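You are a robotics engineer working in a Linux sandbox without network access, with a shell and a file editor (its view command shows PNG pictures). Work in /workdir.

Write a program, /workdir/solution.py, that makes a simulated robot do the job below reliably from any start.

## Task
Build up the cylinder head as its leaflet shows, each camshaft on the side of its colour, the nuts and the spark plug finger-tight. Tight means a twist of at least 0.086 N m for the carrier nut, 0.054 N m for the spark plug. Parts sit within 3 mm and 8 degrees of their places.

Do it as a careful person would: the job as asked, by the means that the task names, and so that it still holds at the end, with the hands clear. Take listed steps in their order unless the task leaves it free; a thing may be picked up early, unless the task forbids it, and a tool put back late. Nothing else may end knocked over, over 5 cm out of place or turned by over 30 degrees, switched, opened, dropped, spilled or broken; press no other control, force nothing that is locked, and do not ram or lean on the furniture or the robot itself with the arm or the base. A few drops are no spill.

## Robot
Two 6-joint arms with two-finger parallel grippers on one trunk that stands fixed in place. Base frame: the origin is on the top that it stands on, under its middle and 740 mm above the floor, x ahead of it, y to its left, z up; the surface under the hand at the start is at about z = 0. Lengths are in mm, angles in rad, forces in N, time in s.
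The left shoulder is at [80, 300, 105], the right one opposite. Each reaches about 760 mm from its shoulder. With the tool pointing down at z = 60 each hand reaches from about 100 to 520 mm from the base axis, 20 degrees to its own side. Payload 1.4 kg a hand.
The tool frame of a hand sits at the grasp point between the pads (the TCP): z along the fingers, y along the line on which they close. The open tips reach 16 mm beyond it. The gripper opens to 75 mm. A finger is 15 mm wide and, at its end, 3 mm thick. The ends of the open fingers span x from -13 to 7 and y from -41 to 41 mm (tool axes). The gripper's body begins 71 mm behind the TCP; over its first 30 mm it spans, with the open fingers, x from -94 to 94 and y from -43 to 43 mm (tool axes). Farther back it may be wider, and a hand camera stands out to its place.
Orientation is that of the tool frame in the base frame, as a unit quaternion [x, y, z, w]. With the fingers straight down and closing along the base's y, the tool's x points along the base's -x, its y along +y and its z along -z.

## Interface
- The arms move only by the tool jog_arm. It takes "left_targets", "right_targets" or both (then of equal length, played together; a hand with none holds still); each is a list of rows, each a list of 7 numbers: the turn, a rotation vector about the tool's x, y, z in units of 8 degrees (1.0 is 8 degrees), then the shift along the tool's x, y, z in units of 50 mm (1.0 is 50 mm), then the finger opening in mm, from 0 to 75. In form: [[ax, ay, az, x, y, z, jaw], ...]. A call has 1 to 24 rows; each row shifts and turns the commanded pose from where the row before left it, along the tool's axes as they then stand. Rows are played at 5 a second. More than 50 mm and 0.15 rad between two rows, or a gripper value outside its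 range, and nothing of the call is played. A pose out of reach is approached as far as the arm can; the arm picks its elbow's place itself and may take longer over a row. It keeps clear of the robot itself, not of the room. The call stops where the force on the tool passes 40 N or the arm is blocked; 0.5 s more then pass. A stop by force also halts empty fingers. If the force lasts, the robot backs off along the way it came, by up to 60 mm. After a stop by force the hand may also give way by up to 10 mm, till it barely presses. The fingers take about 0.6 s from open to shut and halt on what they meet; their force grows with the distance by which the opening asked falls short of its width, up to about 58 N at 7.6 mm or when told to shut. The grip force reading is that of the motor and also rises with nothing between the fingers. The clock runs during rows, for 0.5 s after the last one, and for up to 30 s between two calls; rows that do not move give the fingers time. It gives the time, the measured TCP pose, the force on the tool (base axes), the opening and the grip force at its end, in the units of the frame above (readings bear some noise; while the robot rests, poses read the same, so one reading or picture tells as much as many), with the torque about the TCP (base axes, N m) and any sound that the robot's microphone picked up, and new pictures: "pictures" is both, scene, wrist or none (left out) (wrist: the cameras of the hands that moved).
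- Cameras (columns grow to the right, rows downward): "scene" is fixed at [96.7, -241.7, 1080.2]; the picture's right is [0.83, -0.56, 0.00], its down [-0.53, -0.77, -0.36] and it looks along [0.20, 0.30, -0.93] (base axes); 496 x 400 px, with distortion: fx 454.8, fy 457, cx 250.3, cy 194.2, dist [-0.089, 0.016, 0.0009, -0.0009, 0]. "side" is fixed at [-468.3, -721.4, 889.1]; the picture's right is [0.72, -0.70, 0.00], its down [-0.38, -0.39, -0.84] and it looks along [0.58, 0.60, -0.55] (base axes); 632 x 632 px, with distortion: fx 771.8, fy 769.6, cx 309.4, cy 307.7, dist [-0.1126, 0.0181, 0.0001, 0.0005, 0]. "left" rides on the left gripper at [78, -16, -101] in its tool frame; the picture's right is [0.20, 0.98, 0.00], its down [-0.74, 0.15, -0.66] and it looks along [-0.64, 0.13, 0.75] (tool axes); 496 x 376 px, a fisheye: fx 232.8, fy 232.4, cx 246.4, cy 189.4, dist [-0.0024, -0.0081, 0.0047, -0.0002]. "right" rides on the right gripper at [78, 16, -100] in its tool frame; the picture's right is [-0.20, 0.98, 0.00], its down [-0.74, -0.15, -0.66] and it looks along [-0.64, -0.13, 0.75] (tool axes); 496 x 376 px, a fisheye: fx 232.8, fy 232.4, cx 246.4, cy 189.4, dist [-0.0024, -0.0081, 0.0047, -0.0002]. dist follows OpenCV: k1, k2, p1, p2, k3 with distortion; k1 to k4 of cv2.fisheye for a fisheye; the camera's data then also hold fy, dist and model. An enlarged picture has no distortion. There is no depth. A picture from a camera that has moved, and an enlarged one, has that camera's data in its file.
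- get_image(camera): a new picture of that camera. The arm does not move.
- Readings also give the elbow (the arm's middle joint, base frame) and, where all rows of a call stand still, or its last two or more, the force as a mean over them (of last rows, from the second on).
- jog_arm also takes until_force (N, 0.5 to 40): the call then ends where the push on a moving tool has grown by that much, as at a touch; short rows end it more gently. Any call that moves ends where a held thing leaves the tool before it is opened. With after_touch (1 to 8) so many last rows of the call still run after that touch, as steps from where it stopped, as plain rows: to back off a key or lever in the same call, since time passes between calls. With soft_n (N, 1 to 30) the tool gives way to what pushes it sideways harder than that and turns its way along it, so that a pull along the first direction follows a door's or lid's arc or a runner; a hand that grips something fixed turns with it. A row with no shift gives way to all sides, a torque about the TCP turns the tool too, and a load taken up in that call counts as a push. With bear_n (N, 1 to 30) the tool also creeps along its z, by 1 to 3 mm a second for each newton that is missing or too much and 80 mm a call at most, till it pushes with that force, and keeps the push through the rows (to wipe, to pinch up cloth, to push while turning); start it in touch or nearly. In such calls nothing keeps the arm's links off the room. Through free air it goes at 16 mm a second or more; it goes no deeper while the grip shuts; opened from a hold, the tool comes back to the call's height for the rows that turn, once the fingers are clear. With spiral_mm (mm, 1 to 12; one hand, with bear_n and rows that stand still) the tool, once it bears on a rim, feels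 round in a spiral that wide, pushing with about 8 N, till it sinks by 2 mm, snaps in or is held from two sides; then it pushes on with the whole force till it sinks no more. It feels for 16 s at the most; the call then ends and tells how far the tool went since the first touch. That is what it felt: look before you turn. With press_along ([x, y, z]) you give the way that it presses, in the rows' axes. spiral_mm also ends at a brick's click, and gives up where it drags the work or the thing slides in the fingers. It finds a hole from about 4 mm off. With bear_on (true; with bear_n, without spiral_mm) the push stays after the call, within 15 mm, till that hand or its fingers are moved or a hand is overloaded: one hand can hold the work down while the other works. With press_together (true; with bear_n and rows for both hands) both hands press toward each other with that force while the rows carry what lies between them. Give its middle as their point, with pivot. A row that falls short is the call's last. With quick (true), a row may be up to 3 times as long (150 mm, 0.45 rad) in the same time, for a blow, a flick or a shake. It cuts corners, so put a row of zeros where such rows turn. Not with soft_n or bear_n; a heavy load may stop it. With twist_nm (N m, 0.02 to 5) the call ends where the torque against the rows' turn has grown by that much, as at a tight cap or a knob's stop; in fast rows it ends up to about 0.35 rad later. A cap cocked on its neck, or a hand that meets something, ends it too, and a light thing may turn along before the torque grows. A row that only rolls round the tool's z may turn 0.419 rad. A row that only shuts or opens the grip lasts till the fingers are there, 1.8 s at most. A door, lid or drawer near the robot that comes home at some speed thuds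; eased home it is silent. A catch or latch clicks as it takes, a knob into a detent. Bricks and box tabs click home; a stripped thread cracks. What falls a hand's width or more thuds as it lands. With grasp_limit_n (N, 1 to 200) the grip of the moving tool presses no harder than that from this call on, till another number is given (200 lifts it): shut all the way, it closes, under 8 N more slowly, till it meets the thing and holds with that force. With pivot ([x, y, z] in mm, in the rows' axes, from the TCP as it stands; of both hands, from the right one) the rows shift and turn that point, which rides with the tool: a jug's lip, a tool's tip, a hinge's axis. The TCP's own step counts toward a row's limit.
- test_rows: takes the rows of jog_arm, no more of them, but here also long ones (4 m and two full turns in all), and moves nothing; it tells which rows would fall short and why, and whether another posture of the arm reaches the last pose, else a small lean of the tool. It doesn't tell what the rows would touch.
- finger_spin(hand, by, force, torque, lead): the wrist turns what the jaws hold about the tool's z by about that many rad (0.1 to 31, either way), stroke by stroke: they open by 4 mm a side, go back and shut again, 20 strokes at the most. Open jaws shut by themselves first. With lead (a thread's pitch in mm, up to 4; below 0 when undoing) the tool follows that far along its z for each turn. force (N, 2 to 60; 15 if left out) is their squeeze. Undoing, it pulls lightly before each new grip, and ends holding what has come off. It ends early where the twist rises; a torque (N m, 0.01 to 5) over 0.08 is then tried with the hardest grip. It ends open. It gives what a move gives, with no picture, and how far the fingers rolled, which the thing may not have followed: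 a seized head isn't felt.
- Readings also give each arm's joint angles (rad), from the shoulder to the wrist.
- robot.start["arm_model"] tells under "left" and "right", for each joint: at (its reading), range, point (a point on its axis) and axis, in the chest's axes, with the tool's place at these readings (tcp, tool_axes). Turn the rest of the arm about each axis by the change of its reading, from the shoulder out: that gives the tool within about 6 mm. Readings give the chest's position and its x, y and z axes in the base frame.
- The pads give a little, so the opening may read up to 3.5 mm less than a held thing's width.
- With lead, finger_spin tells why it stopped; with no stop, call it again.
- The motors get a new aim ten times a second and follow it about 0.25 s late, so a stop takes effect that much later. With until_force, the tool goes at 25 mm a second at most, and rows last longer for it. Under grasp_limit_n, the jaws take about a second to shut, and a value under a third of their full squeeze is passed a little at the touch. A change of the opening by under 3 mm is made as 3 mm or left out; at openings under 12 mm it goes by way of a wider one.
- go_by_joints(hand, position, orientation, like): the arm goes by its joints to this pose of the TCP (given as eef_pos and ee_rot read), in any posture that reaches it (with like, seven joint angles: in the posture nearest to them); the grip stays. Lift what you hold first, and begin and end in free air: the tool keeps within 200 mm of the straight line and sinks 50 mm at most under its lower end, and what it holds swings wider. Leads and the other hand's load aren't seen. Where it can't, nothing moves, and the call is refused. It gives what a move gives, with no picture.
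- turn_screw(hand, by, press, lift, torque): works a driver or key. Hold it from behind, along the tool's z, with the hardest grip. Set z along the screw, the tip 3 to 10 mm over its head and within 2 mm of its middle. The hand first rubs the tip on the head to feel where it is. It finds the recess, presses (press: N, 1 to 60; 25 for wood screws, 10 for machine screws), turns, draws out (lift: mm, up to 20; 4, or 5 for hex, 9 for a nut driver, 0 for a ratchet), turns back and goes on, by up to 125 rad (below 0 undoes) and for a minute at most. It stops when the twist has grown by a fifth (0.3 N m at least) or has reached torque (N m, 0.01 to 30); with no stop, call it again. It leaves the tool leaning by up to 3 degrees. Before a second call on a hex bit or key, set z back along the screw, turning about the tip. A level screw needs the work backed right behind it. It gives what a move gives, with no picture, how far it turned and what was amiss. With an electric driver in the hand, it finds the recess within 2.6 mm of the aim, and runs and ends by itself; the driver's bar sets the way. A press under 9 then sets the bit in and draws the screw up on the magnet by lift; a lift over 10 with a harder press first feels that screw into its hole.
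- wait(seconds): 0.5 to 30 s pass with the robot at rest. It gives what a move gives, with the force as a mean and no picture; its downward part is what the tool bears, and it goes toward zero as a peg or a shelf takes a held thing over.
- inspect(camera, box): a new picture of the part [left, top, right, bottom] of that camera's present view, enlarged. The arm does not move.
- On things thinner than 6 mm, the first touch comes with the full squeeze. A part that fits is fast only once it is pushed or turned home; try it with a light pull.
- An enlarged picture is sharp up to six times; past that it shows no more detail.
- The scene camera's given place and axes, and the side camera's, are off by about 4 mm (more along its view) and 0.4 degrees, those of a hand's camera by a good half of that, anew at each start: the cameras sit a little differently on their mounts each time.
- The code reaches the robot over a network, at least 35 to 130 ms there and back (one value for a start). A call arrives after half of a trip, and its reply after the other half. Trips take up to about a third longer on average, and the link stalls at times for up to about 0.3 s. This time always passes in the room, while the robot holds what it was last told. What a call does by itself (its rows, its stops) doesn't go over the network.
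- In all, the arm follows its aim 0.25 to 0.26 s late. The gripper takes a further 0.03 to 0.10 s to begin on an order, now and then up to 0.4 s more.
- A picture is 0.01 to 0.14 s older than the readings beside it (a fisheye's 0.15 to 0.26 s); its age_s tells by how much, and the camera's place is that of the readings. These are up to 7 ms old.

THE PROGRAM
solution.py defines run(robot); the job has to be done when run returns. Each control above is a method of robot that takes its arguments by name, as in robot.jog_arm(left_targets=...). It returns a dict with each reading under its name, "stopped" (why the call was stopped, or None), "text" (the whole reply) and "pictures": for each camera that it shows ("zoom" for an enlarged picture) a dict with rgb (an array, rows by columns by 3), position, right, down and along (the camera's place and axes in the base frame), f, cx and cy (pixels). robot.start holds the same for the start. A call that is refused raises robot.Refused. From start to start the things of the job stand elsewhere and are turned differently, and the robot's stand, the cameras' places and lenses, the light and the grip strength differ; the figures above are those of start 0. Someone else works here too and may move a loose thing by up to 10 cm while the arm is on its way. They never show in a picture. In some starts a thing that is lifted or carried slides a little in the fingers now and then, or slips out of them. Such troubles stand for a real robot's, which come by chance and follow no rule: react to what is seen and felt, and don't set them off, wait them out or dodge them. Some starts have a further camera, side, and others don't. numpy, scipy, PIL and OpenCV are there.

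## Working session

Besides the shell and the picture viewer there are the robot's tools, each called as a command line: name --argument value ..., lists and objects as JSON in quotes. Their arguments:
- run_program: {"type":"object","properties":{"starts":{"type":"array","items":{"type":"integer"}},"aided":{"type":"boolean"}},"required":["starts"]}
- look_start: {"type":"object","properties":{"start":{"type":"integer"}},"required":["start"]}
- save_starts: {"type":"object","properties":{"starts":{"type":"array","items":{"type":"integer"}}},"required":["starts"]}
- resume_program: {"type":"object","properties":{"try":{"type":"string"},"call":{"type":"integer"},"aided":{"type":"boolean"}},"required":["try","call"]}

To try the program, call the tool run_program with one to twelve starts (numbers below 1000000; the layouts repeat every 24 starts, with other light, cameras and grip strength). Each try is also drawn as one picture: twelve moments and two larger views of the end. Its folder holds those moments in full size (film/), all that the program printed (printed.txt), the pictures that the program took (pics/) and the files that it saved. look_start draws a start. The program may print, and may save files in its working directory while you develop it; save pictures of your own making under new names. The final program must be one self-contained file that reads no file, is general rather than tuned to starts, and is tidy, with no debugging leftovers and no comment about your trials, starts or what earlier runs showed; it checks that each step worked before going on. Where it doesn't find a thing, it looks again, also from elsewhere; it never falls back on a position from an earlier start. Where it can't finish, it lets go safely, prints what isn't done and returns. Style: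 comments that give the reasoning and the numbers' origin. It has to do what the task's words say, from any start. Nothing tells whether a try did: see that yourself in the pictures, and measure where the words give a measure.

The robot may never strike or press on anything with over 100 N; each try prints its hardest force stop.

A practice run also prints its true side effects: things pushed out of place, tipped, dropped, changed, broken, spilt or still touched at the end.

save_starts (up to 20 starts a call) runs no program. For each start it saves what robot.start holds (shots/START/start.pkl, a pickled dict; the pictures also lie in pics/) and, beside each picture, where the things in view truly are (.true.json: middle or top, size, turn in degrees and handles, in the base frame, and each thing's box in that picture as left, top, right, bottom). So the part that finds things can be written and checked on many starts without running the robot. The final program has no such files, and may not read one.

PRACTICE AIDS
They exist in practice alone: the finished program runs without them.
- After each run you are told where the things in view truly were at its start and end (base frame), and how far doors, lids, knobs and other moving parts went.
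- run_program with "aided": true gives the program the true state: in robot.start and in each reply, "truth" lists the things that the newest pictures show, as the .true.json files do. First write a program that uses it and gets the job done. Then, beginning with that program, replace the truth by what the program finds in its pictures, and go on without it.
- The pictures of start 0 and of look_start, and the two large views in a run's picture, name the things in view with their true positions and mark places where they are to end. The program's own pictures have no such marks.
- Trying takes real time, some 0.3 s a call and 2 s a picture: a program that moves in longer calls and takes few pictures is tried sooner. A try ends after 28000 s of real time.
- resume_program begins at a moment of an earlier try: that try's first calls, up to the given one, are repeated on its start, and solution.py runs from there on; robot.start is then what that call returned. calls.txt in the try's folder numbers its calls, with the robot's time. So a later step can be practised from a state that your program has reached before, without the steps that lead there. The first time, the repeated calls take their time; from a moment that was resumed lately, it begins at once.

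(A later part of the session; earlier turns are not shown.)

```bash
cd /workdir; wc -l src/*.py; cat src/80_job.py
```

```text
    11 src/00_head.py
    77 src/10_geometry.py
   150 src/20_shape.py
   193 src/25_models.py
   251 src/30_view.py
   330 src/40_arm.py
   114 src/45_space.py
    36 src/50_calibrate.py
   100 src/55_kinds.py
   216 src/60_survey.py
    90 src/65_world.py
   239 src/70_plan.py
    78 src/75_closeup.py
   504 src/80_job.py
  2389 total


# ---------------------------------------------------------------------------
# The job.
# ---------------------------------------------------------------------------
# The leaflet's steps in their order: kind, colour, and the seat in the head's frame.
STEPS = ([(TAPPET, None, shift(a * VALVE_X, b * VALVE_Y, 62.0)) for a in (1, -1) for b in SIGNS]
         + [(PLUG, None, shift(z=62.2))]
         + [(DOWEL, None, shift(0, b * WALL_Y, 87.0)) for b in SIGNS]
         + [(CAMSHAFT, "blue", shift(VALVE_X, 0, WALL_TOP)), (CAMSHAFT, "red", shift(-VALVE_X, 0, WALL_TOP))]
         + [(CARRIER, None, shift(0, b * WALL_Y, WALL_TOP)) for b in SIGNS]
         + [(NUT, None, shift(a * STUD_X, b * WALL_Y, 116.0)) for a, b in ((1, -1), (-1, 1), (1, 1), (-1, -1))])
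TUCKED = np.array([0, -0.2, 1.3, 1.45, 0, 0])     # the hand is 300 mm up, over everything on the bench
PARKED = np.array([2.1, 0.2, 1.2, 1.3, 0, 0])     # the left arm, behind the bench and out of the cameras' way
# A thread counts as tight once it takes this much more twist (N m) than it did running free: over
# both 0.086 and 0.054, and under the 0.2 at which the fingers slip on the plug's insulator.
TIGHT_TWIST = 0.12
FREE_TWIST = 0.08                                 # what the wrist's own friction reads as
TRIES = 30


class Job:
    def __init__(self, robot):
        self.robot = robot
        self.arms = [Arm(robot, name) for name in ("left", "right")]
        self.arm = None                           # the one that is out; the other one is parked
        self.eye, self.world = None, None
        self.done = []

    # -- getting about -----------------------------------------------------------------------
    def swing(self, arm, outward):
        """Between the parking place and the tucked pose, high over the bench."""
        side = np.array([1 if arm.name == "left" else -1, 1, 1, 1, 1, 1])
        aside = side * np.r_[1.7, TUCKED[1:]]
        marks = [aside, TUCKED] if outward else [np.r_[arm.q[0], TUCKED[1:]], aside, side * PARKED]
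        arm.follow(joint_lines(arm, [arm.q] + marks, 38.0))

    def park(self):
        arm = self.arm
        if arm:
            arm.bias = np.eye(4)
            arm.follow(route(arm, np.r_[arm.q[0], TUCKED[1:]], self.world.space()))
            self.swing(arm, False)
            self.arm = None

    def use(self, arm):
        if arm is not self.arm:
            self.park()
            self.arm = arm
            self.swing(arm, True)
        if not arm.calibrated:
            self.calibrate()

    def go(self, T):
        arm = self.arm
        arm.bias = np.eye(4)
        q = lifted(arm, T, 0)
        if q is None:
            raise Trouble(f"the {arm.name} arm does not reach so far")
        arm.follow(route(arm, q, self.world.space()))

    def rise(self, by, learn=0):
        """Straight up, as far as the arm can."""
        arm = self.arm
        if abs(apply(arm.pose, TIPS)[2] + by / 2 - arm.base[2]) < 30:
            return arm.heave(by)
        for height in np.arange(by, 0, -4.0):
            if arm.line(shift(z=height) @ arm.pose):
                return arm.move(shift(z=height) @ arm.pose, 8.0, learn)

    # -- getting to know the place -----------------------------------------------------------
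    def begin(self):
        for arm in self.arms:
            # A hand may start right beside the head, so it first goes straight up.
            start = arm.pose
            arm.follow([q for z in range(15, 130, 15) if (q := lifted(arm, start, z)) is not None] or [arm.q])
            arm.anchor()
            self.swing(arm, False)
        fixed = [FixedCamera(self.robot, name) for name in ("scene", "side") if name in self.robot.start["pictures"]]
        for eye in fixed + self.arms + fixed:
            if eye in self.arms:
                self.swing(eye, True)
            head = spot_head(eye)
            if eye in self.arms:
                self.swing(eye, False)
            if head is not None:
                break
        else:
            raise Impasse("no camera shows the cylinder head")
        self.eye = eye if eye in fixed else fixed[0]
        self.world = World(Bench(head, spot_leaflet(self.eye, head)), self.arms)
        self.overview()
        # The bare head shows its edges best, so the right arm is calibrated now if it may be wanted.
        if self.arms[1].reach(head[:3, 3]) < 600:
            with suppress(Trouble):
                self.use(self.arms[1])
        self.use(self.arms[0])
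        self.find(lambda: not any(map(self.world.lacks, KINDS)), 12)

    def calibrate(self):
        """Look at the head from poses that differ in the wrist's roll and pitch, and in the arm's reach."""
        arm, world, head = self.arm, self.world, self.world.head
        azimuth, reach = arm.azimuth(head[:3, 3]), arm.reach(head[:3, 3])
        sightings, mounted = [], False
        for other in self.arms:                   # the fixed camera's error is the same for both
            if other.calibrated:
                arm.foot = arm.base + (other.foot - other.base) * (1, 1, 0)
        # Two spare poses stand in for views that fail.
        for roll, lean, back, z in ((0, 0.15, 60, 168), (1.2, 0.15, 0, 168), (-1.0, 0.15, 50, 168), (0, 0.6, 130, 135),
                                    (0, -0.1, -10, 200), (0.5, 0.3, 90, 180), (-0.5, 0.3, 90, 180)):
            if len(sightings) == 5:
                break
            try:
                self.go(tool_down(arm.around(azimuth, np.clip(reach - back, 190, 450), z), azimuth + roll, lean))
                mounted = mounted or find_mount(arm)
                view = arm.look(apply(head, HEAD_MIDDLE), 105)
            except Trouble as e:
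                log(" cal failed", str(e))  # DEV
                continue
            view.screens += world.screens(head=False)
            tool, rough = arm.pose, len(sightings) < 2
            guesses = [tool @ shift(z=z) @ rot_z(a * DEG) @ inv(tool) @ head
                       for a in range(-9, 10, 3) for z in (-8, 0, 8)] if rough else [head]
            spread = [8, 8, 8, 0.05, 0.05, 0.05] if rough else [3, 3, 3, 0.015, 0.015, 0.015]
            support, seen, _ = search(view, HEAD, guesses, 25 if rough else 8, lambda T: doubt(T, spread),
                                      HEAD_MIDDLE, False, 6)[0]
            show(view, [(HEAD, seen)], f"cal {support:.2f}")  # DEV
            log(" cal", arm.name, mounted, support, to_step(inv(head) @ seen) * [1, 1, 1, 57, 57, 57])  # DEV
            if support > 0.7:
                sightings.append((arm.sagged(arm.q), inv(tool) @ seen))
                solve_offsets(arm, sightings, head)
        if len(sightings) < 3:
            raise Trouble(f"the {arm.name} hand's camera does not make out the head")
        arm.calibrated = True
        log(" offsets", arm.offsets * 1e3, "foot", arm.foot - arm.base)  # DEV

    def overview(self):
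        """Survey the bench with the fixed camera, the arms out of its way."""
        self.park()
        views = [self.eye.look(middle, 150) for middle in tiles(self.eye, self.world.places[::2], 150)]
        for view in filter(None, views):
            view.screens = [arm.limbs() for arm in self.arms]
        self.world.survey(list(filter(None, views)))

    def vantages(self, places, chances):
        """Poses from which a hand's camera sees some places, as (worth, arm, joints), the best first."""
        found, space, screens = [], self.world.space(), self.world.screens()
        for arm, out, aside, roll in itertools.product(self.arms, (230, 320, 410, 500), (-0.3, 0, 0.3),
                                                       (0, -0.8, 0.8, -1.5, 1.5)):
            azimuth = arm.azimuth(places.mean(axis=0)) + aside
            q = lifted(arm, tool_down(arm.around(azimuth, out, 160), azimuth + roll, 0.1), 0)
            if q is None or abs(out - arm.reach(places.mean(axis=0))) > 300:
                continue
            T = arm.pose_at(q)
            camera = T @ arm.mount
            seen = in_sight(self.robot, arm.name, camera, places, 25)
            if seen.any() and space.clearance(hand_solids(arm, 75), T) > 18:
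                seen &= unhidden(screens + [(hand_shape(round(arm.gap)), T)], camera[:3, 3], places, 6.0)
                worth = chances[seen] @ np.minimum(300 / norm(places[seen] - camera[:3, 3]), 1)
                found.append((worth * (1 - 0.03 * abs(roll)) * (1 if arm is self.arms[0] else 0.5), arm, q))
        return sorted(found, key=lambda f: -f[0])

    def find(self, found, looks):
        """Look about until something is found: where it most likely is, and each time from elsewhere."""
        used = []
        for count in range(looks):
            if found():
                break
            if count % 12 == 6 and self.done:
                self.overview()
                continue
            places, chances = self.world.likeliest()
            for _, arm, q in [v for v in self.vantages(places, chances)
                              if all(np.abs(v[2] - other).max() > 0.2 for other in used)][:3]:
                used.append(q)
                try:
                    self.use(arm)
                    self.go(arm.pose_at(q))
                    view = arm.look(places.mean(axis=0), 115)
                except Trouble:
                    continue
                log(" look", arm.name, places.mean(axis=0).round(), chances.sum())  # DEV
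                self.world.survey([view])
                show(view, [(p.kind.outline, p.pose) for p in self.world.parts], "find")  # DEV
                break
            self.world.discount(places)
        return found()

    # -- close looks -------------------------------------------------------------------------
    def register(self, point=None, radius=105):
        """Look at the head, and take it that the hand is off by as much as the head seems to be.

        Without a point it looks at all of the head that is in view, and allows for a larger error.
        """
        arm, head, wide = self.arm, self.world.head, point is None
        if wide:
            points = apply(head, HEAD.points)
            points = points[in_sight(self.robot, arm.name, arm.camera, points, 20)]
            if len(points) < 50:
                raise Trouble("the head is not in view")
            point = points.mean(axis=0)
        view = arm.look(point, radius)
        view.screens += self.world.screens(head=False)
        if wide:
            support, seen, _ = search(view, HEAD, [head], 6, lambda T: doubt(T, [3, 3, 3, 0.01, 0.01, 0.01], shift(*point)),
                                      apply(inv(head), point), False, 2)[0]
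        else:
            seen, _ = fit([view], HEAD, head, doubt(head, [1, 1, 1, 0.003, 0.003, 0.003], arm.pose),
                          (1.5, 1.0, 0.6, 0.4, 0.3))
            support = view.support(HEAD, seen)[0]
        show(view, [(HEAD, seen)], f"head {support:.2f}")  # DEV
        log("   head", support, view.support(HEAD, seen)[1], apply(head @ inv(seen), point) - point)  # DEV
        if support > 0.55:
            arm.bias = head @ inv(seen) @ arm.bias
        elif wide:
            raise Trouble("the head is not made out")
        else:
            self.register()

    def examine(self, part, reach, seat=None):
        """Measure where a part is. One that is not there is struck off."""
        arm, kind, before = self.arm, part.kind, part.pose
        view = arm.look(part.middle, kind.radius + reach + 5)
        view.screens += self.world.screens(part)
        on_head = self.world.on_head(part.middle)
        tilt = 0.05 if kind is CAMSHAFT or on_head and kind is not NUT else 0.005
        support, part.pose = locate(view, kind, before, reach, 5.0 if kind is CAMSHAFT and reach > 6 else 2.0, tilt)
        show(view, [(kind.shape, part.pose)], f"part {support:.2f}")  # DEV
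        log("   part", support, part.middle - apply(before, kind.middle), to_step(inv(before) @ part.pose)[3:] / DEG, true(kind, part.pose))  # DEV
        if support < kind.least:
            self.world.lose(part, part.middle)
            raise Trouble(f"the {kind.name} is not where it was")
        if seat is not None:
            # A picture hardly tells how far off a part is, but it is on the seat's axis.
            eye = view.camera[:3, 3]
            ray = part.middle - eye
            slide = ray * (ray[:2] @ (seat[:2, 3] - eye[:2]) / (ray[:2] @ ray[:2]) - 1)
            if norm(slide) < (2.5 if kind is CAMSHAFT else 7):
                part.pose = shift(*slide) @ part.pose
        elif not on_head and kind is not CAMSHAFT:
            # It stands at a known height; what seems otherwise is the arm's error.
            fix = shift(z=apply(before, kind.middle)[2] - part.middle[2])
            arm.bias, part.pose = fix @ arm.bias, fix @ part.pose

    def confirm(self, part, seat):
        """Measure how a part that the hand has let go of lies on the head."""
        self.register(part.middle, 75)
        self.examine(part, 5, seat)
        log("  confirm", part.kind.name, offset(part, seat)[0], offset(part, seat)[1] / DEG)  # DEV

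    def check_hold(self, fresh=False):
        """Make sure that the part is in the fingers, and measure how; it may have slid."""
        arm = self.arm
        if arm.gap >= 4:
            support, hold, as_was = locate_held(arm)
            log("   held", support, as_was, arm.gap, to_step(shift(z=-10) @ hold @ inv(arm.hold) @ shift(z=10)) * [1, 1, 1, 57, 57, 57], true(arm.part.kind, arm.pose @ hold))  # DEV
            # The first measure, against the plain table, is the better one unless it clearly fails.
            if support > arm.part.kind.least and (fresh or support > as_was + 0.1):
                arm.hold = hold
        if arm.gap < 4:
            raise Trouble(f"the {arm.part.kind.name} has slipped out")

    # -- handling ----------------------------------------------------------------------------
    def fetch(self, part, seat):
        """Take a part, unless a close look first shows that it has to be planned again."""
        station = Plan(self.world, self.arms, part, seat).taking()
        arm, kind, grasp = station.arm, part.kind, station.grasp
        log(" fetch", kind.name, part.middle.round(), arm.name, "grasp", kind.grasps.index(grasp), station.cost, station.total)  # DEV
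        if not arm.calibrated:
            return self.use(arm)
        self.use(arm)
        part.pose, arm.jaw = station.place, station.opening
        self.go(hover(kind, part.pose, part.pose @ grasp.pose))
        if self.world.on_head(part.middle):
            self.register()
        self.examine(part, 14)
        change = to_step(inv(station.place @ grasp.pose) @ part.pose @ grasp.pose)
        if norm(change[:3]) > 7 or norm(change[3:]) > 6 * DEG:
            return
        T = part.pose @ grasp.pose
        above = shift(z=overhead(kind, part.pose, T)) @ T
        arm.move(above)
        arm.settle(above, TIPS, 1.5, 4.0, 1.5 * DEG, 2.5 * DEG)
        self.examine(part, 4)
        T = part.pose @ grasp.pose
        above = shift(z=overhead(kind, part.pose, T)) @ T
        arm.settle(above, TIPS, 1.2, 4.0, 1.5 * DEG, 2.5 * DEG)
        arm.move(shift(z=1) @ T, 6.0, 0)
        if arm.error(T, TIPS)[2] < -5:
            raise Trouble(f"the fingers landed on something by the {kind.name}")
        arm.settle(T, TIPS, 1.2, 0.9, 1.5 * DEG, 2.5 * DEG, 5)
        arm.grip(0)
        log("   grasp", arm.error(T, TIPS)[:3], "gap", arm.gap, arm.reply[arm.name + "_grip_force"])  # DEV
        if not -3.6 < arm.gap - grasp.width < 2.5:             # the pads give by up to 3.5 mm
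            arm.release(station.opening)
            raise Trouble(f"the fingers did not close on the {kind.name} as planned")
        # The jaws have centred the part and squared it to themselves.
        arm.load(part, from_step(to_step(inv(arm.pose) @ T) * (1, 0, 1, 0, 1, 0)) @ inv(grasp.pose))
        part.misses = 0
        self.world.parts.remove(part)
        # What the arm falls short by as it lifts is the part's weight.
        self.rise(station.site.rise + 8 * (kind is CAMSHAFT), 0.9 if kind.long else 0)
        log("   load", (arm.centre - arm.unloaded[0]) * 1e3)  # DEV
        self.check_hold(fresh=True)

    def aim(self, place):
        """Bring the held part to a pose just over the head, by what the camera sees of the head."""
        arm, kind = self.arm, self.arm.part.kind
        self.register()
        self.check_hold()
        goal, point = place @ inv(arm.hold), arm.hold[:3, 3]
        turn = 0.35 * DEG if kind.long else 2 * DEG             # 0.4 mm at a carrier's stud holes
        arm.move(shift(z=2) @ goal, 6.0)
        for _ in range(4):
            arm.settle(goal, point, 0.35, 1.2, 1.0 * DEG, turn, 10)
            self.register(place[:3, 3] - 8 * EZ, max(62, kind.radius + 10))
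            error = arm.error(goal, point)
            log("   aim", error[:3], error[3:] / DEG)  # DEV
            if norm(error[:2]) < 0.5 and abs(error[5]) < 1.3 * turn:
                break

    def lower(self, place, start, enough):
        """Let the held part down from start mm over a pose. Tells whether it came to within enough of it."""
        arm = self.arm
        goal, point = place @ inv(arm.hold), arm.hold[:3, 3]
        for z in np.arange(start - 3.5, -20, -3.5):
            arm.move(shift(z=z) @ goal, 6.0, 0)
            height = -arm.error(goal, point)[2]
            log("    z", z, -arm.error(goal, point)[:3], arm.reply[arm.name + "_ft_force"], true(arm.part.kind, arm.pose @ arm.hold))  # DEV
            # The arm gives 2 mm to the newton: 3 mm is a touch, 11 mm a push that a chamfer turns aside.
            if height - z > (3.0 if height < enough else 11.0):
                break
        return height < enough

    def let_go(self, opening):
        arm, part = self.arm, self.arm.part
        part.pose = arm.pose @ arm.hold
        log("   unload", (arm.centre - arm.unloaded[0]) * 1e3, (arm.width - arm.unloaded[1]) * 1e3)  # DEV
        arm.unload()
        self.world.parts.append(part)
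        arm.release(opening)
        before = apply(arm.pose, TIPS)  # DEV
        self.rise(overhead(part.kind, part.pose, arm.pose) + 3)
        log("   risen", apply(arm.pose, TIPS) - before)  # DEV

    def set_down(self, station):
        """Lay the held part on the table or in the camshafts' rest."""
        arm, part, place, rack = self.arm, self.arm.part, station.place, station.site.rack
        self.go(shift(z=32 if rack else 20) @ place @ inv(arm.hold))
        if rack:
            place = inv(rack.pose) @ place
            self.examine(rack, 14)
            place = rack.pose @ place
        self.check_hold()
        above = shift(z=16 if rack else 8) @ place @ inv(arm.hold)
        arm.move(above, 6.0)
        arm.settle(above, arm.hold[:3, 3], 1.2, 3.0, 1.5 * DEG, 1.5 * DEG)
        self.lower(place, 16.0 if rack else 8.0, 4.0)
        self.let_go(station.opening)
        part.pose = place

    def deliver(self, seat):
        """Put the held part into its seat or, failing that, down where it can be taken better."""
        arm, part, kind = self.arm, self.arm.part, self.arm.part.kind
        part.pose = arm.pose @ arm.hold if kind is not CAMSHAFT else part.pose
        plan = Plan(self.world, self.arms, part, seat)
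        station = plan.delivery(arm, Grasp(inv(arm.hold), arm.gap + 1.5), direct=part.misses < 5)
        log(" deliver", "seat" if station.site is plan.goal else station.place[:3, 3].round(), station.cost, station.stroke / DEG, camshaft_roll(station.place) / DEG)  # DEV
        if station.site is not plan.goal:
            return self.set_down(station)
        place = shift(z=-plan.end * (not kind.thread)) @ station.place
        start = kind.entry + 2.5 - (place[2, 3] - seat[2, 3])
        if norm((arm.pose @ arm.hold)[:3, 3] - place[:3, 3]) > start + 20:
            self.go(shift(z=start + 20) @ place @ inv(arm.hold))
        # The picture is least sure along its line of sight, so later tries are spread that way.
        along = unit((place[:3, 3] - arm.camera[:3, 3]) * (1, 1, 0))
        place = shift(*along * (0, 0, 0.7, -0.7, 0, 1.3, -1.3)[part.misses % 7]) @ place
        self.aim(shift(z=start) @ place)
        arm.heave(start - 7 - (arm.pose @ arm.hold - place)[2, 3])
        log("    dip", start - 7, (arm.pose @ arm.hold - place)[:3, 3], true(kind, arm.pose @ arm.hold))  # DEV
        if not self.lower(place, start - 7, 1.8):
            self.check_hold()                     # if it has slid just now, it only seems too high
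        if (arm.pose @ arm.hold - place)[2, 3] > 1.8:
            arm.move(shift(z=start + 8) @ place @ inv(arm.hold), 6.0, 0)
            raise Trouble(f"the {kind.name} did not go in")
        if station.stroke:
            # The thread only catches under a light push, and has to before the part is let go.
            self.turn(place, arm.hold, (-3.0, 0), (-3.4, station.stroke))
        self.let_go(station.opening)
        self.confirm(part, seat)

    def turn(self, place, hold, start, end, jaw=None):
        """Turn the hand about a part's axis, between two (height, clockwise angle) pairs."""
        arm = self.arm
        marks = np.linspace(start, end, int(abs(end[1] - start[1]) / (7.9 * DEG)) + 2)[1:]
        path = [arm.joints_for(place @ shift(z=z) @ rot_z(-angle) @ inv(hold), 0.01) for z, angle in marks]
        if any(q is None for q in path):
            raise Trouble("the wrist cannot make the stroke")
        arm.follow(path, 0.4 * (arm.gap > 17 and jaw is None), jaw)

    def tighten(self, part, seat):
        """Screw a part home stroke by stroke, till it is down and resists."""
        station = Plan(self.world, self.arms, part, seat).screwing()
        arm, kind, place, stroke = station.arm, part.kind, station.place, station.stroke
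        log(" tighten", arm.name, "grasp", kind.grasps.index(station.grasp), station.cost, stroke / DEG)  # DEV
        self.use(arm)
        travel, pitch = kind.thread
        hold, lead = inv(station.grasp.pose), pitch * stroke / (2 * np.pi)
        height = offset(part, seat)[0][2]
        arm.jaw = opening = station.opening + 2               # room for a nut's corners
        T = shift(z=height) @ place @ station.grasp.pose
        above = shift(z=overhead(kind, part.pose, T)) @ T
        self.go(shift(z=8) @ above)
        self.register()
        arm.move(above, 6.0)
        arm.settle(above, hold[:3, 3], 1.2, 3.0, 2 * DEG, 3 * DEG)
        arm.move(T, 6.0, 0)
        twists, firm = [FREE_TWIST] * 3, False
        for count in range(int(2 * travel / lead) + 6):
            arm.settle(shift(z=height) @ place @ inv(hold), hold[:3, 3], 1.3, 1.3, 2 * DEG, 4 * DEG, 4)
            if count % 5 == 4:
                part.pose = shift(z=height) @ place
                self.confirm(part, seat)
                height = max(offset(part, seat)[0][2], 0.0)
            press = 3.0 if height > travel - pitch else 0.5
            # Near the end the stroke is made in short steps, to feel the twist rise before the jaws slip.
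            marks = np.linspace((height - press, 0), (height - press - lead, stroke),
                                2 if height > lead + 0.7 else round(stroke / (15 * DEG)) + 1)
            for start, end in zip(marks, marks[1:]):
                self.turn(place, hold, start, end, jaw=0 if arm.jaw else None)
                twists.append(arm.reply[arm.name + "_moment"][2])
                log("    turn", count, height, end[1] / DEG, -arm.error(place @ shift(z=end[0]) @ rot_z(-end[1]) @ inv(hold), hold[:3, 3])[:3], "M", twists[-1], "gap", arm.gap)  # DEV
                # One reading is only good to 0.03 N m, so three are taken together.
                firm = np.mean(twists[-3:]) > min(np.median(twists), 1.5 * FREE_TWIST) + TIGHT_TWIST
                if firm:
                    break
            if arm.gap < 4:
                raise Trouble(f"the fingers lost the {kind.name}")
            height = max(height - lead, 0.0)
            arm.release(opening)
            if firm:
                break
            self.turn(place, hold, (height, end[1]), (height, 0))
        part.pose = shift(z=height) @ place
        self.rise(overhead(kind, part.pose, arm.pose) + 3)
        self.confirm(part, seat)
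        part.tight = firm and offset(part, seat)[0][2] < 1.2
        if not part.tight:
            raise Trouble(f"the {kind.name} did not screw home")

    def recover(self):
        """After a step has failed: note what the hand holds, get it into free air and know its command."""
        arm = self.arm
        if arm is None:
            return
        if not arm.sure:
            self.rise(25)
            arm.anchor()
        if arm.part:
            arm.part.misses += 1
        if arm.part and arm.gap < 4:
            self.world.lose(arm.part, arm.pose[:3, 3])
            arm.unload()
        if not arm.part:
            if arm.jaw == 0:
                arm.release(max(arm.gap + 9, 20))
            self.rise(25)

    # -- the steps ---------------------------------------------------------------------------
    def advance(self, kind, colour, seat):
        """Make the next move toward filling a seat. Tells whether it is filled."""
        world = self.world
        if self.arm and self.arm.part:
            return self.deliver(seat)
        if not self.find(lambda: world.loose(kind, colour), 40):
            raise Impasse(f"no {kind.name} is to be found")
        part = min(world.loose(kind, colour),
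                   key=lambda p: (not world.on_head(p.middle), p.tries // 3, norm(p.middle - seat[:3, 3])))
        away, angle = offset(part, seat)
        # Half of the 3 mm and 8 degrees that the task allows is left for the measure's own error.
        if kind.thread and norm(away[:2]) < 3 and away[2] < kind.thread[0] + 2:
            part.seated = part.tight
            if not part.tight:
                self.tighten(part, seat)
        elif norm(away[:2]) < 2.0 and abs(away[2]) < 1.5 and angle < 5.5 * DEG:
            part.seated = True
        else:
            part.tries += 1
            self.fetch(part, seat)
        if part.seated:
            part.pose = seat @ shift(*away[:2]) if kind.long else seat
        return part.seated

    def install(self, step):
        kind, colour, seat = step
        log("STEP", len(self.done), kind.name)  # DEV
        for _ in range(TRIES):
            try:
                if self.advance(kind, colour, self.world.head @ seat):
                    return self.done.append(step)
            except Trouble as trouble:
                log("TROUBLE", str(trouble))  # DEV
                self.recover()
        raise Impasse(f"the {kind.name} could not be fitted")
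```

```bash
cd /workdir; cat src/55_kinds.py src/70_plan.py
```

```text
# ---------------------------------------------------------------------------
# The kinds of parts: how each can lie, how it can be held, how it is seated.
# ---------------------------------------------------------------------------
SPINS = [rot_z(k * 15 * DEG) for k in range(24)]
ANY_SPIN = [(0.0, T) for T in SPINS]
# Far off, the fingers have to lean outward; close to the arm's foot, inward.
PITCHES = (0.1, 0.25, 0.4, 0.55, 0.7, 0.85, -0.1, -0.3, -0.45, -0.6, -0.75)
ROLL_STEP = 12 * DEG                              # between the sides from which a camshaft may be taken
UPSIDE_DOWN, ON_ITS_SIDE = rot_y(np.pi), rot_y(np.pi / 2)


class Grasp:
    """The tool's pose in a part's frame, the width it closes on, and how much less it is liked."""

    def __init__(self, T, width, cost=0.0):
        self.pose, self.width, self.cost = T, width, cost


def pinch(floor, pitch):
    """A pinch across y, the fingers pitched toward x, their lowest corner at the height floor."""
    return tool_down((0, 0, floor + BLADE_FRONT * abs(math.sin(pitch))), 0, pitch) @ shift(z=-TIP_Z)


def upright_grasps(floor, width):
    return [Grasp(pinch(floor, pitch), width, 3 * (pitch - 0.2) ** 2) for pitch in PITCHES]


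def camshaft_grasps():
    """Pinches of a lobe, from any side of it and with the camera toward either end."""
    grasps = []
    for roll in np.arange(-15, 15) * ROLL_STEP:
        # The jaws meet the base circle, or on one side the nose.
        nose = -LOBE_RISE * math.sin(roll)
        low, high = min(-LOBE_BASE, nose - LOBE_NOSE), max(LOBE_BASE, nose + LOBE_NOSE)
        floor = -7.0 if high - low < 2 * LOBE_BASE + 0.1 else min(-7.0, LOBE_RISE * math.cos(roll) - 3.5)
        for y, side, pitch in itertools.product((VALVE_Y, -VALVE_Y), SIGNS, (0.0, 0.2, 0.4)):
            T = rot_y(roll) @ shift((low + high) / 2, y) @ rot_z(side * np.pi / 2) @ pinch(floor, pitch)
            # The lobe nearer the sprocket is nearer the centre of mass.
            grasps.append(Grasp(T, high - low, pitch + (y < 0) * 1.5 + (high - low - 2 * LOBE_BASE) / 5))
    return grasps


class Kind:
    """What all parts of a kind share.

    shape and outline are a fine and a quick model; least is the share of their edges that a
    picture must bear out (shiny steel shows fewer of them); turns leave a part as it was; seatings are
    the (cost, turn) with which it may sit in its seat; entry is how far above that seat it
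    first meets the head; thread is (how far it screws down, its pitch).
    """

    def __init__(self, name, count, shape, outline, least, middle, grasps=(), turns=(np.eye(4),), seatings=(),
                 entry=0.0, thread=None):
        self.name, self.count, self.shape, self.outline, self.least = name, count, shape, outline, least
        self.middle, self.radius = np.array(middle, float), norm(shape.corners - middle).max()
        self.grasps, self.turns, self.seatings, self.entry, self.thread = grasps, turns, seatings, entry, thread
        self.long = self.radius > 50
        self.rests, self.falls = [], []

    def rest(self, turn=np.eye(4), period=0, raised=0.0, fallen=False):
        """Add a way to lie, which looks the same again after period degrees about the vertical."""
        corners = apply(turn, self.shape.corners)
        x, y, _ = apply(turn, self.middle)
        (self.falls if fallen else self.rests).append(
            (shift(-x, -y, raised - corners[:, 2].min()) @ turn, period * DEG))
        return self


TAPPET = Kind("tappet", 4, tappet_shape(1.5), tappet_shape(2.5), 0.5, (0, 0, 11), upright_grasps(14.0, 26.0),
              SPINS, ANY_SPIN, 17.5).rest()
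PLUG = Kind("spark plug", 1, plug_shape(1.5), plug_shape(2.5), 0.42, (0, 0, 36), upright_grasps(47.0, 10.6),
            SPINS, ANY_SPIN, 10.8, (6.0, 1.0)).rest(raised=11.0)
DOWEL = Kind("dowel", 2, dowel_shape(1.0), dowel_shape(1.5), 0.6, (0, 0, 12), upright_grasps(13.5, 10.0),
             SPINS, ANY_SPIN, 11.0).rest()
CARRIER = Kind("carrier", 2, carrier_shape(2.0), carrier_shape(4.0), 0.6, (0, 0, 9), upright_grasps(4.0, 18.0),
               SPINS[::12], ANY_SPIN[::12], 31.0).rest(period=180)
NUT = Kind("nut", 4, nut_shape(1.0), nut_shape(1.5), 0.5, (0, 0, 5.5), upright_grasps(3.2, 12.8),
           SPINS[::4], ANY_SPIN, 13.0, (8.1, 1.25)).rest(period=60)
CAMSHAFT = Kind("camshaft", 2, camshaft_shape(2.0), camshaft_shape(4.0, any_roll=True), 0.38, (0, 9, 0), camshaft_grasps(),
                seatings=ANY_SPIN[:1], entry=8.5)
CAMSHAFT.rest(rot_x(6.6 * DEG), period=360).rest(period=360, raised=8.5)
CAMSHAFT_ANY_ROLL = camshaft_shape(2.0, any_roll=True)
RACK = Kind("camshaft rest", 1, rack_shape(3.0), rack_shape(5.0), 0.55, (0, 0, 10)).rest(period=180)
RACK_SLOTS = [turn @ shift(x, 0, 34) for turn in SPINS[::12] for x in (-42, 42)]
STAND = Kind("plug stand", 1, stand_shape(2.0), stand_shape(4.0), 0.55, (0, 0, 12)).rest(period=180)
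KINDS = (CAMSHAFT, RACK, CARRIER, STAND, PLUG, TAPPET, NUT, DOWEL)         # the largest first


class Part(Thing):
    def __init__(self, kind, T, support=1.0, colour=None):
        super().__init__(kind.shape, T)
        self.kind, self.support, self.colour = kind, support, colour
        self.seated = self.tight = False
        self.tries = self.misses = 0              # how often it was gone for, and did not go in

    @property
    def middle(self):
        return apply(self.pose, self.kind.middle)


# ---------------------------------------------------------------------------
# Planning: which hand takes a part, how, and where it puts it. A part that no
# one grasp brings to its seat is set down on the way and taken afresh.
# ---------------------------------------------------------------------------
TIPS = np.array([0, 0, TIP_Z])
RELAY_COST = 7.0                                  # a plain move from table to seat costs about 4
# Strokes of the wrist on a thread, in steps of SPINS, and what each costs. A nut's flats come
# round every 60 degrees; for the first stroke alone, less will do.
STROKES = {8: 0.0, 4: 3.0}
FIRST_STROKES = {8: 0.0, 4: 1.5, 2: 4.0, 0: 8.0}


def overhead(kind, place, T):
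    """How far the tool has to rise from a grasp for its tips to be well over the part."""
    return min(apply(place, kind.shape.corners)[:, 2].max() - apply(T, TIPS)[2] + 7, 34.0)


def hover(kind, place, T):
    """Where the hand first looks at a part that it is to take with the tool at T."""
    return shift(z=overhead(kind, place, T)) @ T @ shift(z=-25)


class Station:
    """One way for a hand to be at a site: its grasp, the part's pose, and the jaws' opening."""

    def __init__(self, cost, site, arm, grasp, place, opening, stroke=0.0):
        self.cost, self.site, self.arm, self.grasp = cost, site, arm, grasp
        self.place, self.opening, self.stroke = place, opening, stroke
        self.vetted = False

    def allowed(self):
        """Whether the robot lets the hand be here, and 5 mm nearer to itself; asked only close to it."""
        arm, T = self.arm, self.place @ self.grasp.pose
        away = min(T[:2, 3], T[:2, 3] - arm.base[:2], key=norm)
        if norm(away) > 260:
            return True
        gate = lifted(arm, tool_down(arm.around(arm.azimuth(T[:3, 3]), 260, 120), arm.azimuth(T[:3, 3])), 0)
        high, low, nearer = (arm.joints_for(P, 0.02) for P in
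                             (hover(self.site.kind, self.place, T), T, shift(*(-5 * unit(away))) @ T))
        if any(q is None for q in (gate, high, low, nearer)):
            return False
        return arm.allowed([*np.linspace(arm.q, gate, 9)[1:], *np.linspace(gate, high, 7)[1:], low, nearer])


class Site:
    """Where a part is taken or put, as the (cost, pose) pairs that it may have there."""

    def __init__(self, world, part, places, taking, rise=20.0, strokes=None):
        self.kind, self.places, self.taking, self.rise, self.strokes = part.kind, places, taking, rise, strokes
        self.space = world.space(part).near(places[0][1][:3, 3])
        self.screens = world.screens(part)
        self.head = apply(world.head, HEAD_MIDDLE) if world.on_head(places[0][1][:3, 3]) else None
        self.rack = None                          # what the part is laid in, if not the head
        self._stations = {}

    def rate(self, arm, grasp, place):
        """The cost and the jaws' opening for one pose of the part; the cost is infinite if it can't be."""
        T = place @ grasp.pose
        if T[2, 2] > -0.5:
            return np.inf, 0
        poses = [T, shift(z=max(self.rise, overhead(self.kind, place, T))) @ T]
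        poses += [hover(self.kind, place, T)] * self.taking
        joints = [arm.joints_for(P) for P in poses]
        if any(q is None for q in joints):
            return np.inf, 0
        best = np.inf, 0
        # Reaching down over a part, the fingers want 6 mm a side; at a pinch, or to let go, 3.5 do.
        for slack, cost in ((6.0, 0.0), (3.5, 2.0)) if self.taking and not self.strokes else ((3.5, 0.0),):
            solids = hand_solids(arm, grasp.width + 2 * slack)
            room = min(min(self.space.clearance(solids, P), lowest(solids[-3:], P) - 3) for P in poses[::2])
            if room > 0.8 and lowest(solids, T) > 1.5:
                best = min(best, (cost + 5 / room, grasp.width + 2 * slack))
            if best[0] < 2:
                break
        if best[0] == np.inf:
            return best
        spare = np.minimum(joints - JOINT_LOW, JOINT_HIGH - joints).min()
        # Far out, each joint's error counts for more.
        cost = best[0] + 0.12 / spare + 0.15 * abs(joints[0][5]) + 3 * (1 + T[2, 2]) + (arm.reach(T[:3, 3]) / 450) ** 4
        if self.head is not None:                 # the camera sees little of what is behind it
            cost += max(apply(inv(T), self.head)[0], 0) / 25
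        if self.taking:
            marks = apply(place, self.kind.shape.corners[::len(self.kind.shape.corners) // 11 + 1])
            cost += 5 * (1 - unhidden(self.screens, (poses[2] @ arm.mount)[:3, 3], marks, -1.0).mean())
        return cost, best[1]

    def stations(self, arm, grasp):
        """All ways to be here with a grasp, the best first."""
        if (arm, grasp) not in self._stations:
            rated = [self.rate(arm, grasp, place) for _, place in self.places]
            found = []
            for k, (extra, place) in enumerate(self.places):
                # On a thread the places are the SPINS, and a stroke runs clockwise through them.
                for steps, more in (self.strokes or {0: 0.0}).items():
                    cost = extra + more + np.mean([rated[k - n][0] for n in range(steps + 1)])
                    if cost < np.inf:
                        found.append(Station(cost, self, arm, grasp, place, rated[k][1], steps * 15 * DEG))
            self._stations[arm, grasp] = sorted(found, key=lambda s: s.cost)
        return self._stations[arm, grasp]

    def cost(self, arm, grasp):
        stations = self.stations(arm, grasp)
        return stations[0].cost if stations else np.inf


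def cheapest(choices):
    """The least total of some (other costs, site, arm, grasp), and that choice; rates no more than it must."""
    best = np.inf, None
    for choice in sorted(choices, key=lambda c: c[0]):
        other, site, arm, grasp = choice
        if other >= best[0]:
            break
        if other + site.cost(arm, grasp) < best[0]:
            best = other + site.cost(arm, grasp), choice
    return best


def best_station(choices):
    """The best station of some choices that the robot allows; None if there is none."""
    while (best := cheapest(choices))[1]:
        total, (_, site, arm, grasp) = best
        station = site.stations(arm, grasp)[0]
        if station.vetted or station.allowed():
            station.vetted, station.total = True, total
            return station
        site.stations(arm, grasp).pop(0)
    return None


class Plan:
    """The ways to bring a part to a seat."""

    def __init__(self, world, arms, part, seat):
        self.world, self.arms, self.part, self.kind = world, arms, part, part.kind
        self.seat = seat
        # The hand's way ends where the thread begins; a plain part falls the last 1.5 mm by itself.
        self.end = self.kind.thread[0] if self.kind.thread else 1.5
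        self.goal = Site(world, part, [(cost, seat @ shift(z=self.end) @ turn) for cost, turn in self.kind.seatings],
                         False, self.kind.entry + 6 - self.end, self.kind.thread and FIRST_STROKES)
        self._relays = {}

    @staticmethod
    def arm_cost(arm):
        """The left arm has the head before it; the right one has to be brought out, and calibrated once."""
        return 0.0 if arm.name == "left" else 1.5 if arm.calibrated else 3.0

    @cached_property
    def last_grasps(self):
        """The (cost, arm, grasp) with which the part can be put into its seat."""
        grasps = [(grasp.cost + self.arm_cost(arm) + self.goal.cost(arm, grasp), arm, grasp)
                  for arm in self.arms for grasp in self.kind.grasps]
        return [choice for choice in grasps if choice[0] < np.inf]

    def relay(self, places, extra=0.0, otherwise=np.inf, rack=None):
        """A site to set the part down at, and the cost from there on."""
        places = [(0.0, T) for T in places]
        again = Site(self.world, self.part, places, True)
        onward = cheapest([(cost, again, arm, grasp) for cost, arm, grasp in self.last_grasps])[0]
        site = Site(self.world, self.part, places, False)
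        site.rack = rack
        return RELAY_COST + extra + min(onward, otherwise), site

    @cached_property
    def rack_relays(self):
        """A camshaft does not roll away in its rest, and there the hand has room to tilt and turn it upright.

        One that is still rolled too far for the last grasp is set down there again.
        """
        space, relays = self.world.space(self.part), []
        for rack in self.world.loose(RACK) * (self.kind is CAMSHAFT):
            for slot in RACK_SLOTS:
                if space.clearance(self.kind.shape.solids, shift(z=8) @ rack.pose @ slot) > 2:
                    relays += [self.relay([rack.pose @ slot @ rot_y(k * ROLL_STEP)], 0.0, 15 + 1.5 * abs(k), rack)
                               for k in range(-11, 12)]
        return relays

    def table_relays(self, first):
        """Free spots on the table that both the first arm and the left one reach well."""
        kind, world, left = self.kind, self.world, self.arms[0]
        rest = kind.rests[0][0]
        if kind is CAMSHAFT:                      # on the table it keeps the roll that it has, at best
            rest = rest @ rot_y(camshaft_roll(self.part.pose))
            rest = shift(z=-apply(rest, kind.shape.corners)[:, 2].min()) @ rest
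        space, spots, relays = world.space(self.part), [], []
        for spot in sorted(world.places[world.bench.free(world.places, 45)] * (1, 1, 0),
                           key=lambda p: (first.reach(p) - 290) ** 2 + (left.reach(p) - 290) ** 2):
            if (len(spots) < 5 and all(norm(spot - other) > 55 for other in spots) and norm(spot) > 190
                    and min(arm.reach(spot) for arm in self.arms) > 190
                    and norm(space.cloud[:, :2] - spot[:2]).min() > 42):
                spots.append(spot)
        for spot, spin in itertools.product(spots, SPINS[::2] if kind.long else SPINS[:1]):
            T = shift(*spot) @ spin @ rest
            if space.clearance(kind.shape.solids, T) > 14 and world.bench.free(apply(T, kind.shape.corners)).all():
                places = [T @ turn for turn in (kind.turns if kind.long else SPINS)]
                relays.append(self.relay(places, 25.0, 40.0 if first is not left else np.inf) if kind is CAMSHAFT
                              else self.relay(places))
        return relays

    def onward(self, arm, grasp):
        """The choices of where to set the part down on the way."""
        if arm not in self._relays:               # the plug does not stand by itself
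            self._relays[arm] = [] if self.kind is PLUG else self.rack_relays + self.table_relays(arm)
        return [(cost, site, arm, grasp) for cost, site in self._relays[arm] if cost < np.inf]

    def delivery(self, arm, grasp, direct=True):
        """Where to put the part once it is held."""
        station = best_station([(0.0, self.goal, arm, grasp)]) if direct else None
        if station is None or station.cost > RELAY_COST + 5:
            station = best_station(self.onward(arm, grasp) + [(0.0 if direct else 100.0, self.goal, arm, grasp)])
        if station is None:
            raise Trouble(f"there is nowhere to put the {self.kind.name} as it is held")
        return station

    def taking(self):
        """How to take the part from where it lies."""
        kind, part = self.kind, self.part
        rise = kind.entry + 5 if self.world.on_head(part.middle) else 20.0
        site = Site(self.world, part, [(0.0, part.pose @ turn) for turn in kind.turns], True, rise)
        takes = [(grasp.cost + self.arm_cost(arm), arm, grasp) for arm in self.arms for grasp in kind.grasps
                 if site.stations(arm, grasp)]
        choices = [(cost + self.goal.cost(arm, grasp), site, arm, grasp) for cost, arm, grasp in takes]
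        station = best_station(choices)
        if station is None or station.total > RELAY_COST + 8:
            choices += [(cost + cheapest(self.onward(arm, grasp))[0], site, arm, grasp) for cost, arm, grasp in takes]
            station = best_station(choices)
        if station is None:
            raise Trouble(f"no hand can take the {kind.name} where it lies")
        return station

    def screwing(self):
        """How to hold the part, which is on its thread, to turn it home."""
        site = Site(self.world, self.part, [(0.0, self.seat @ spin) for spin in SPINS], True, 20.0, STROKES)
        station = best_station([(grasp.cost + self.arm_cost(arm), site, arm, grasp)
                                for arm in self.arms for grasp in self.kind.grasps])
        if station is None:
            raise Trouble(f"no hand can turn the {self.kind.name}")
        return station
```

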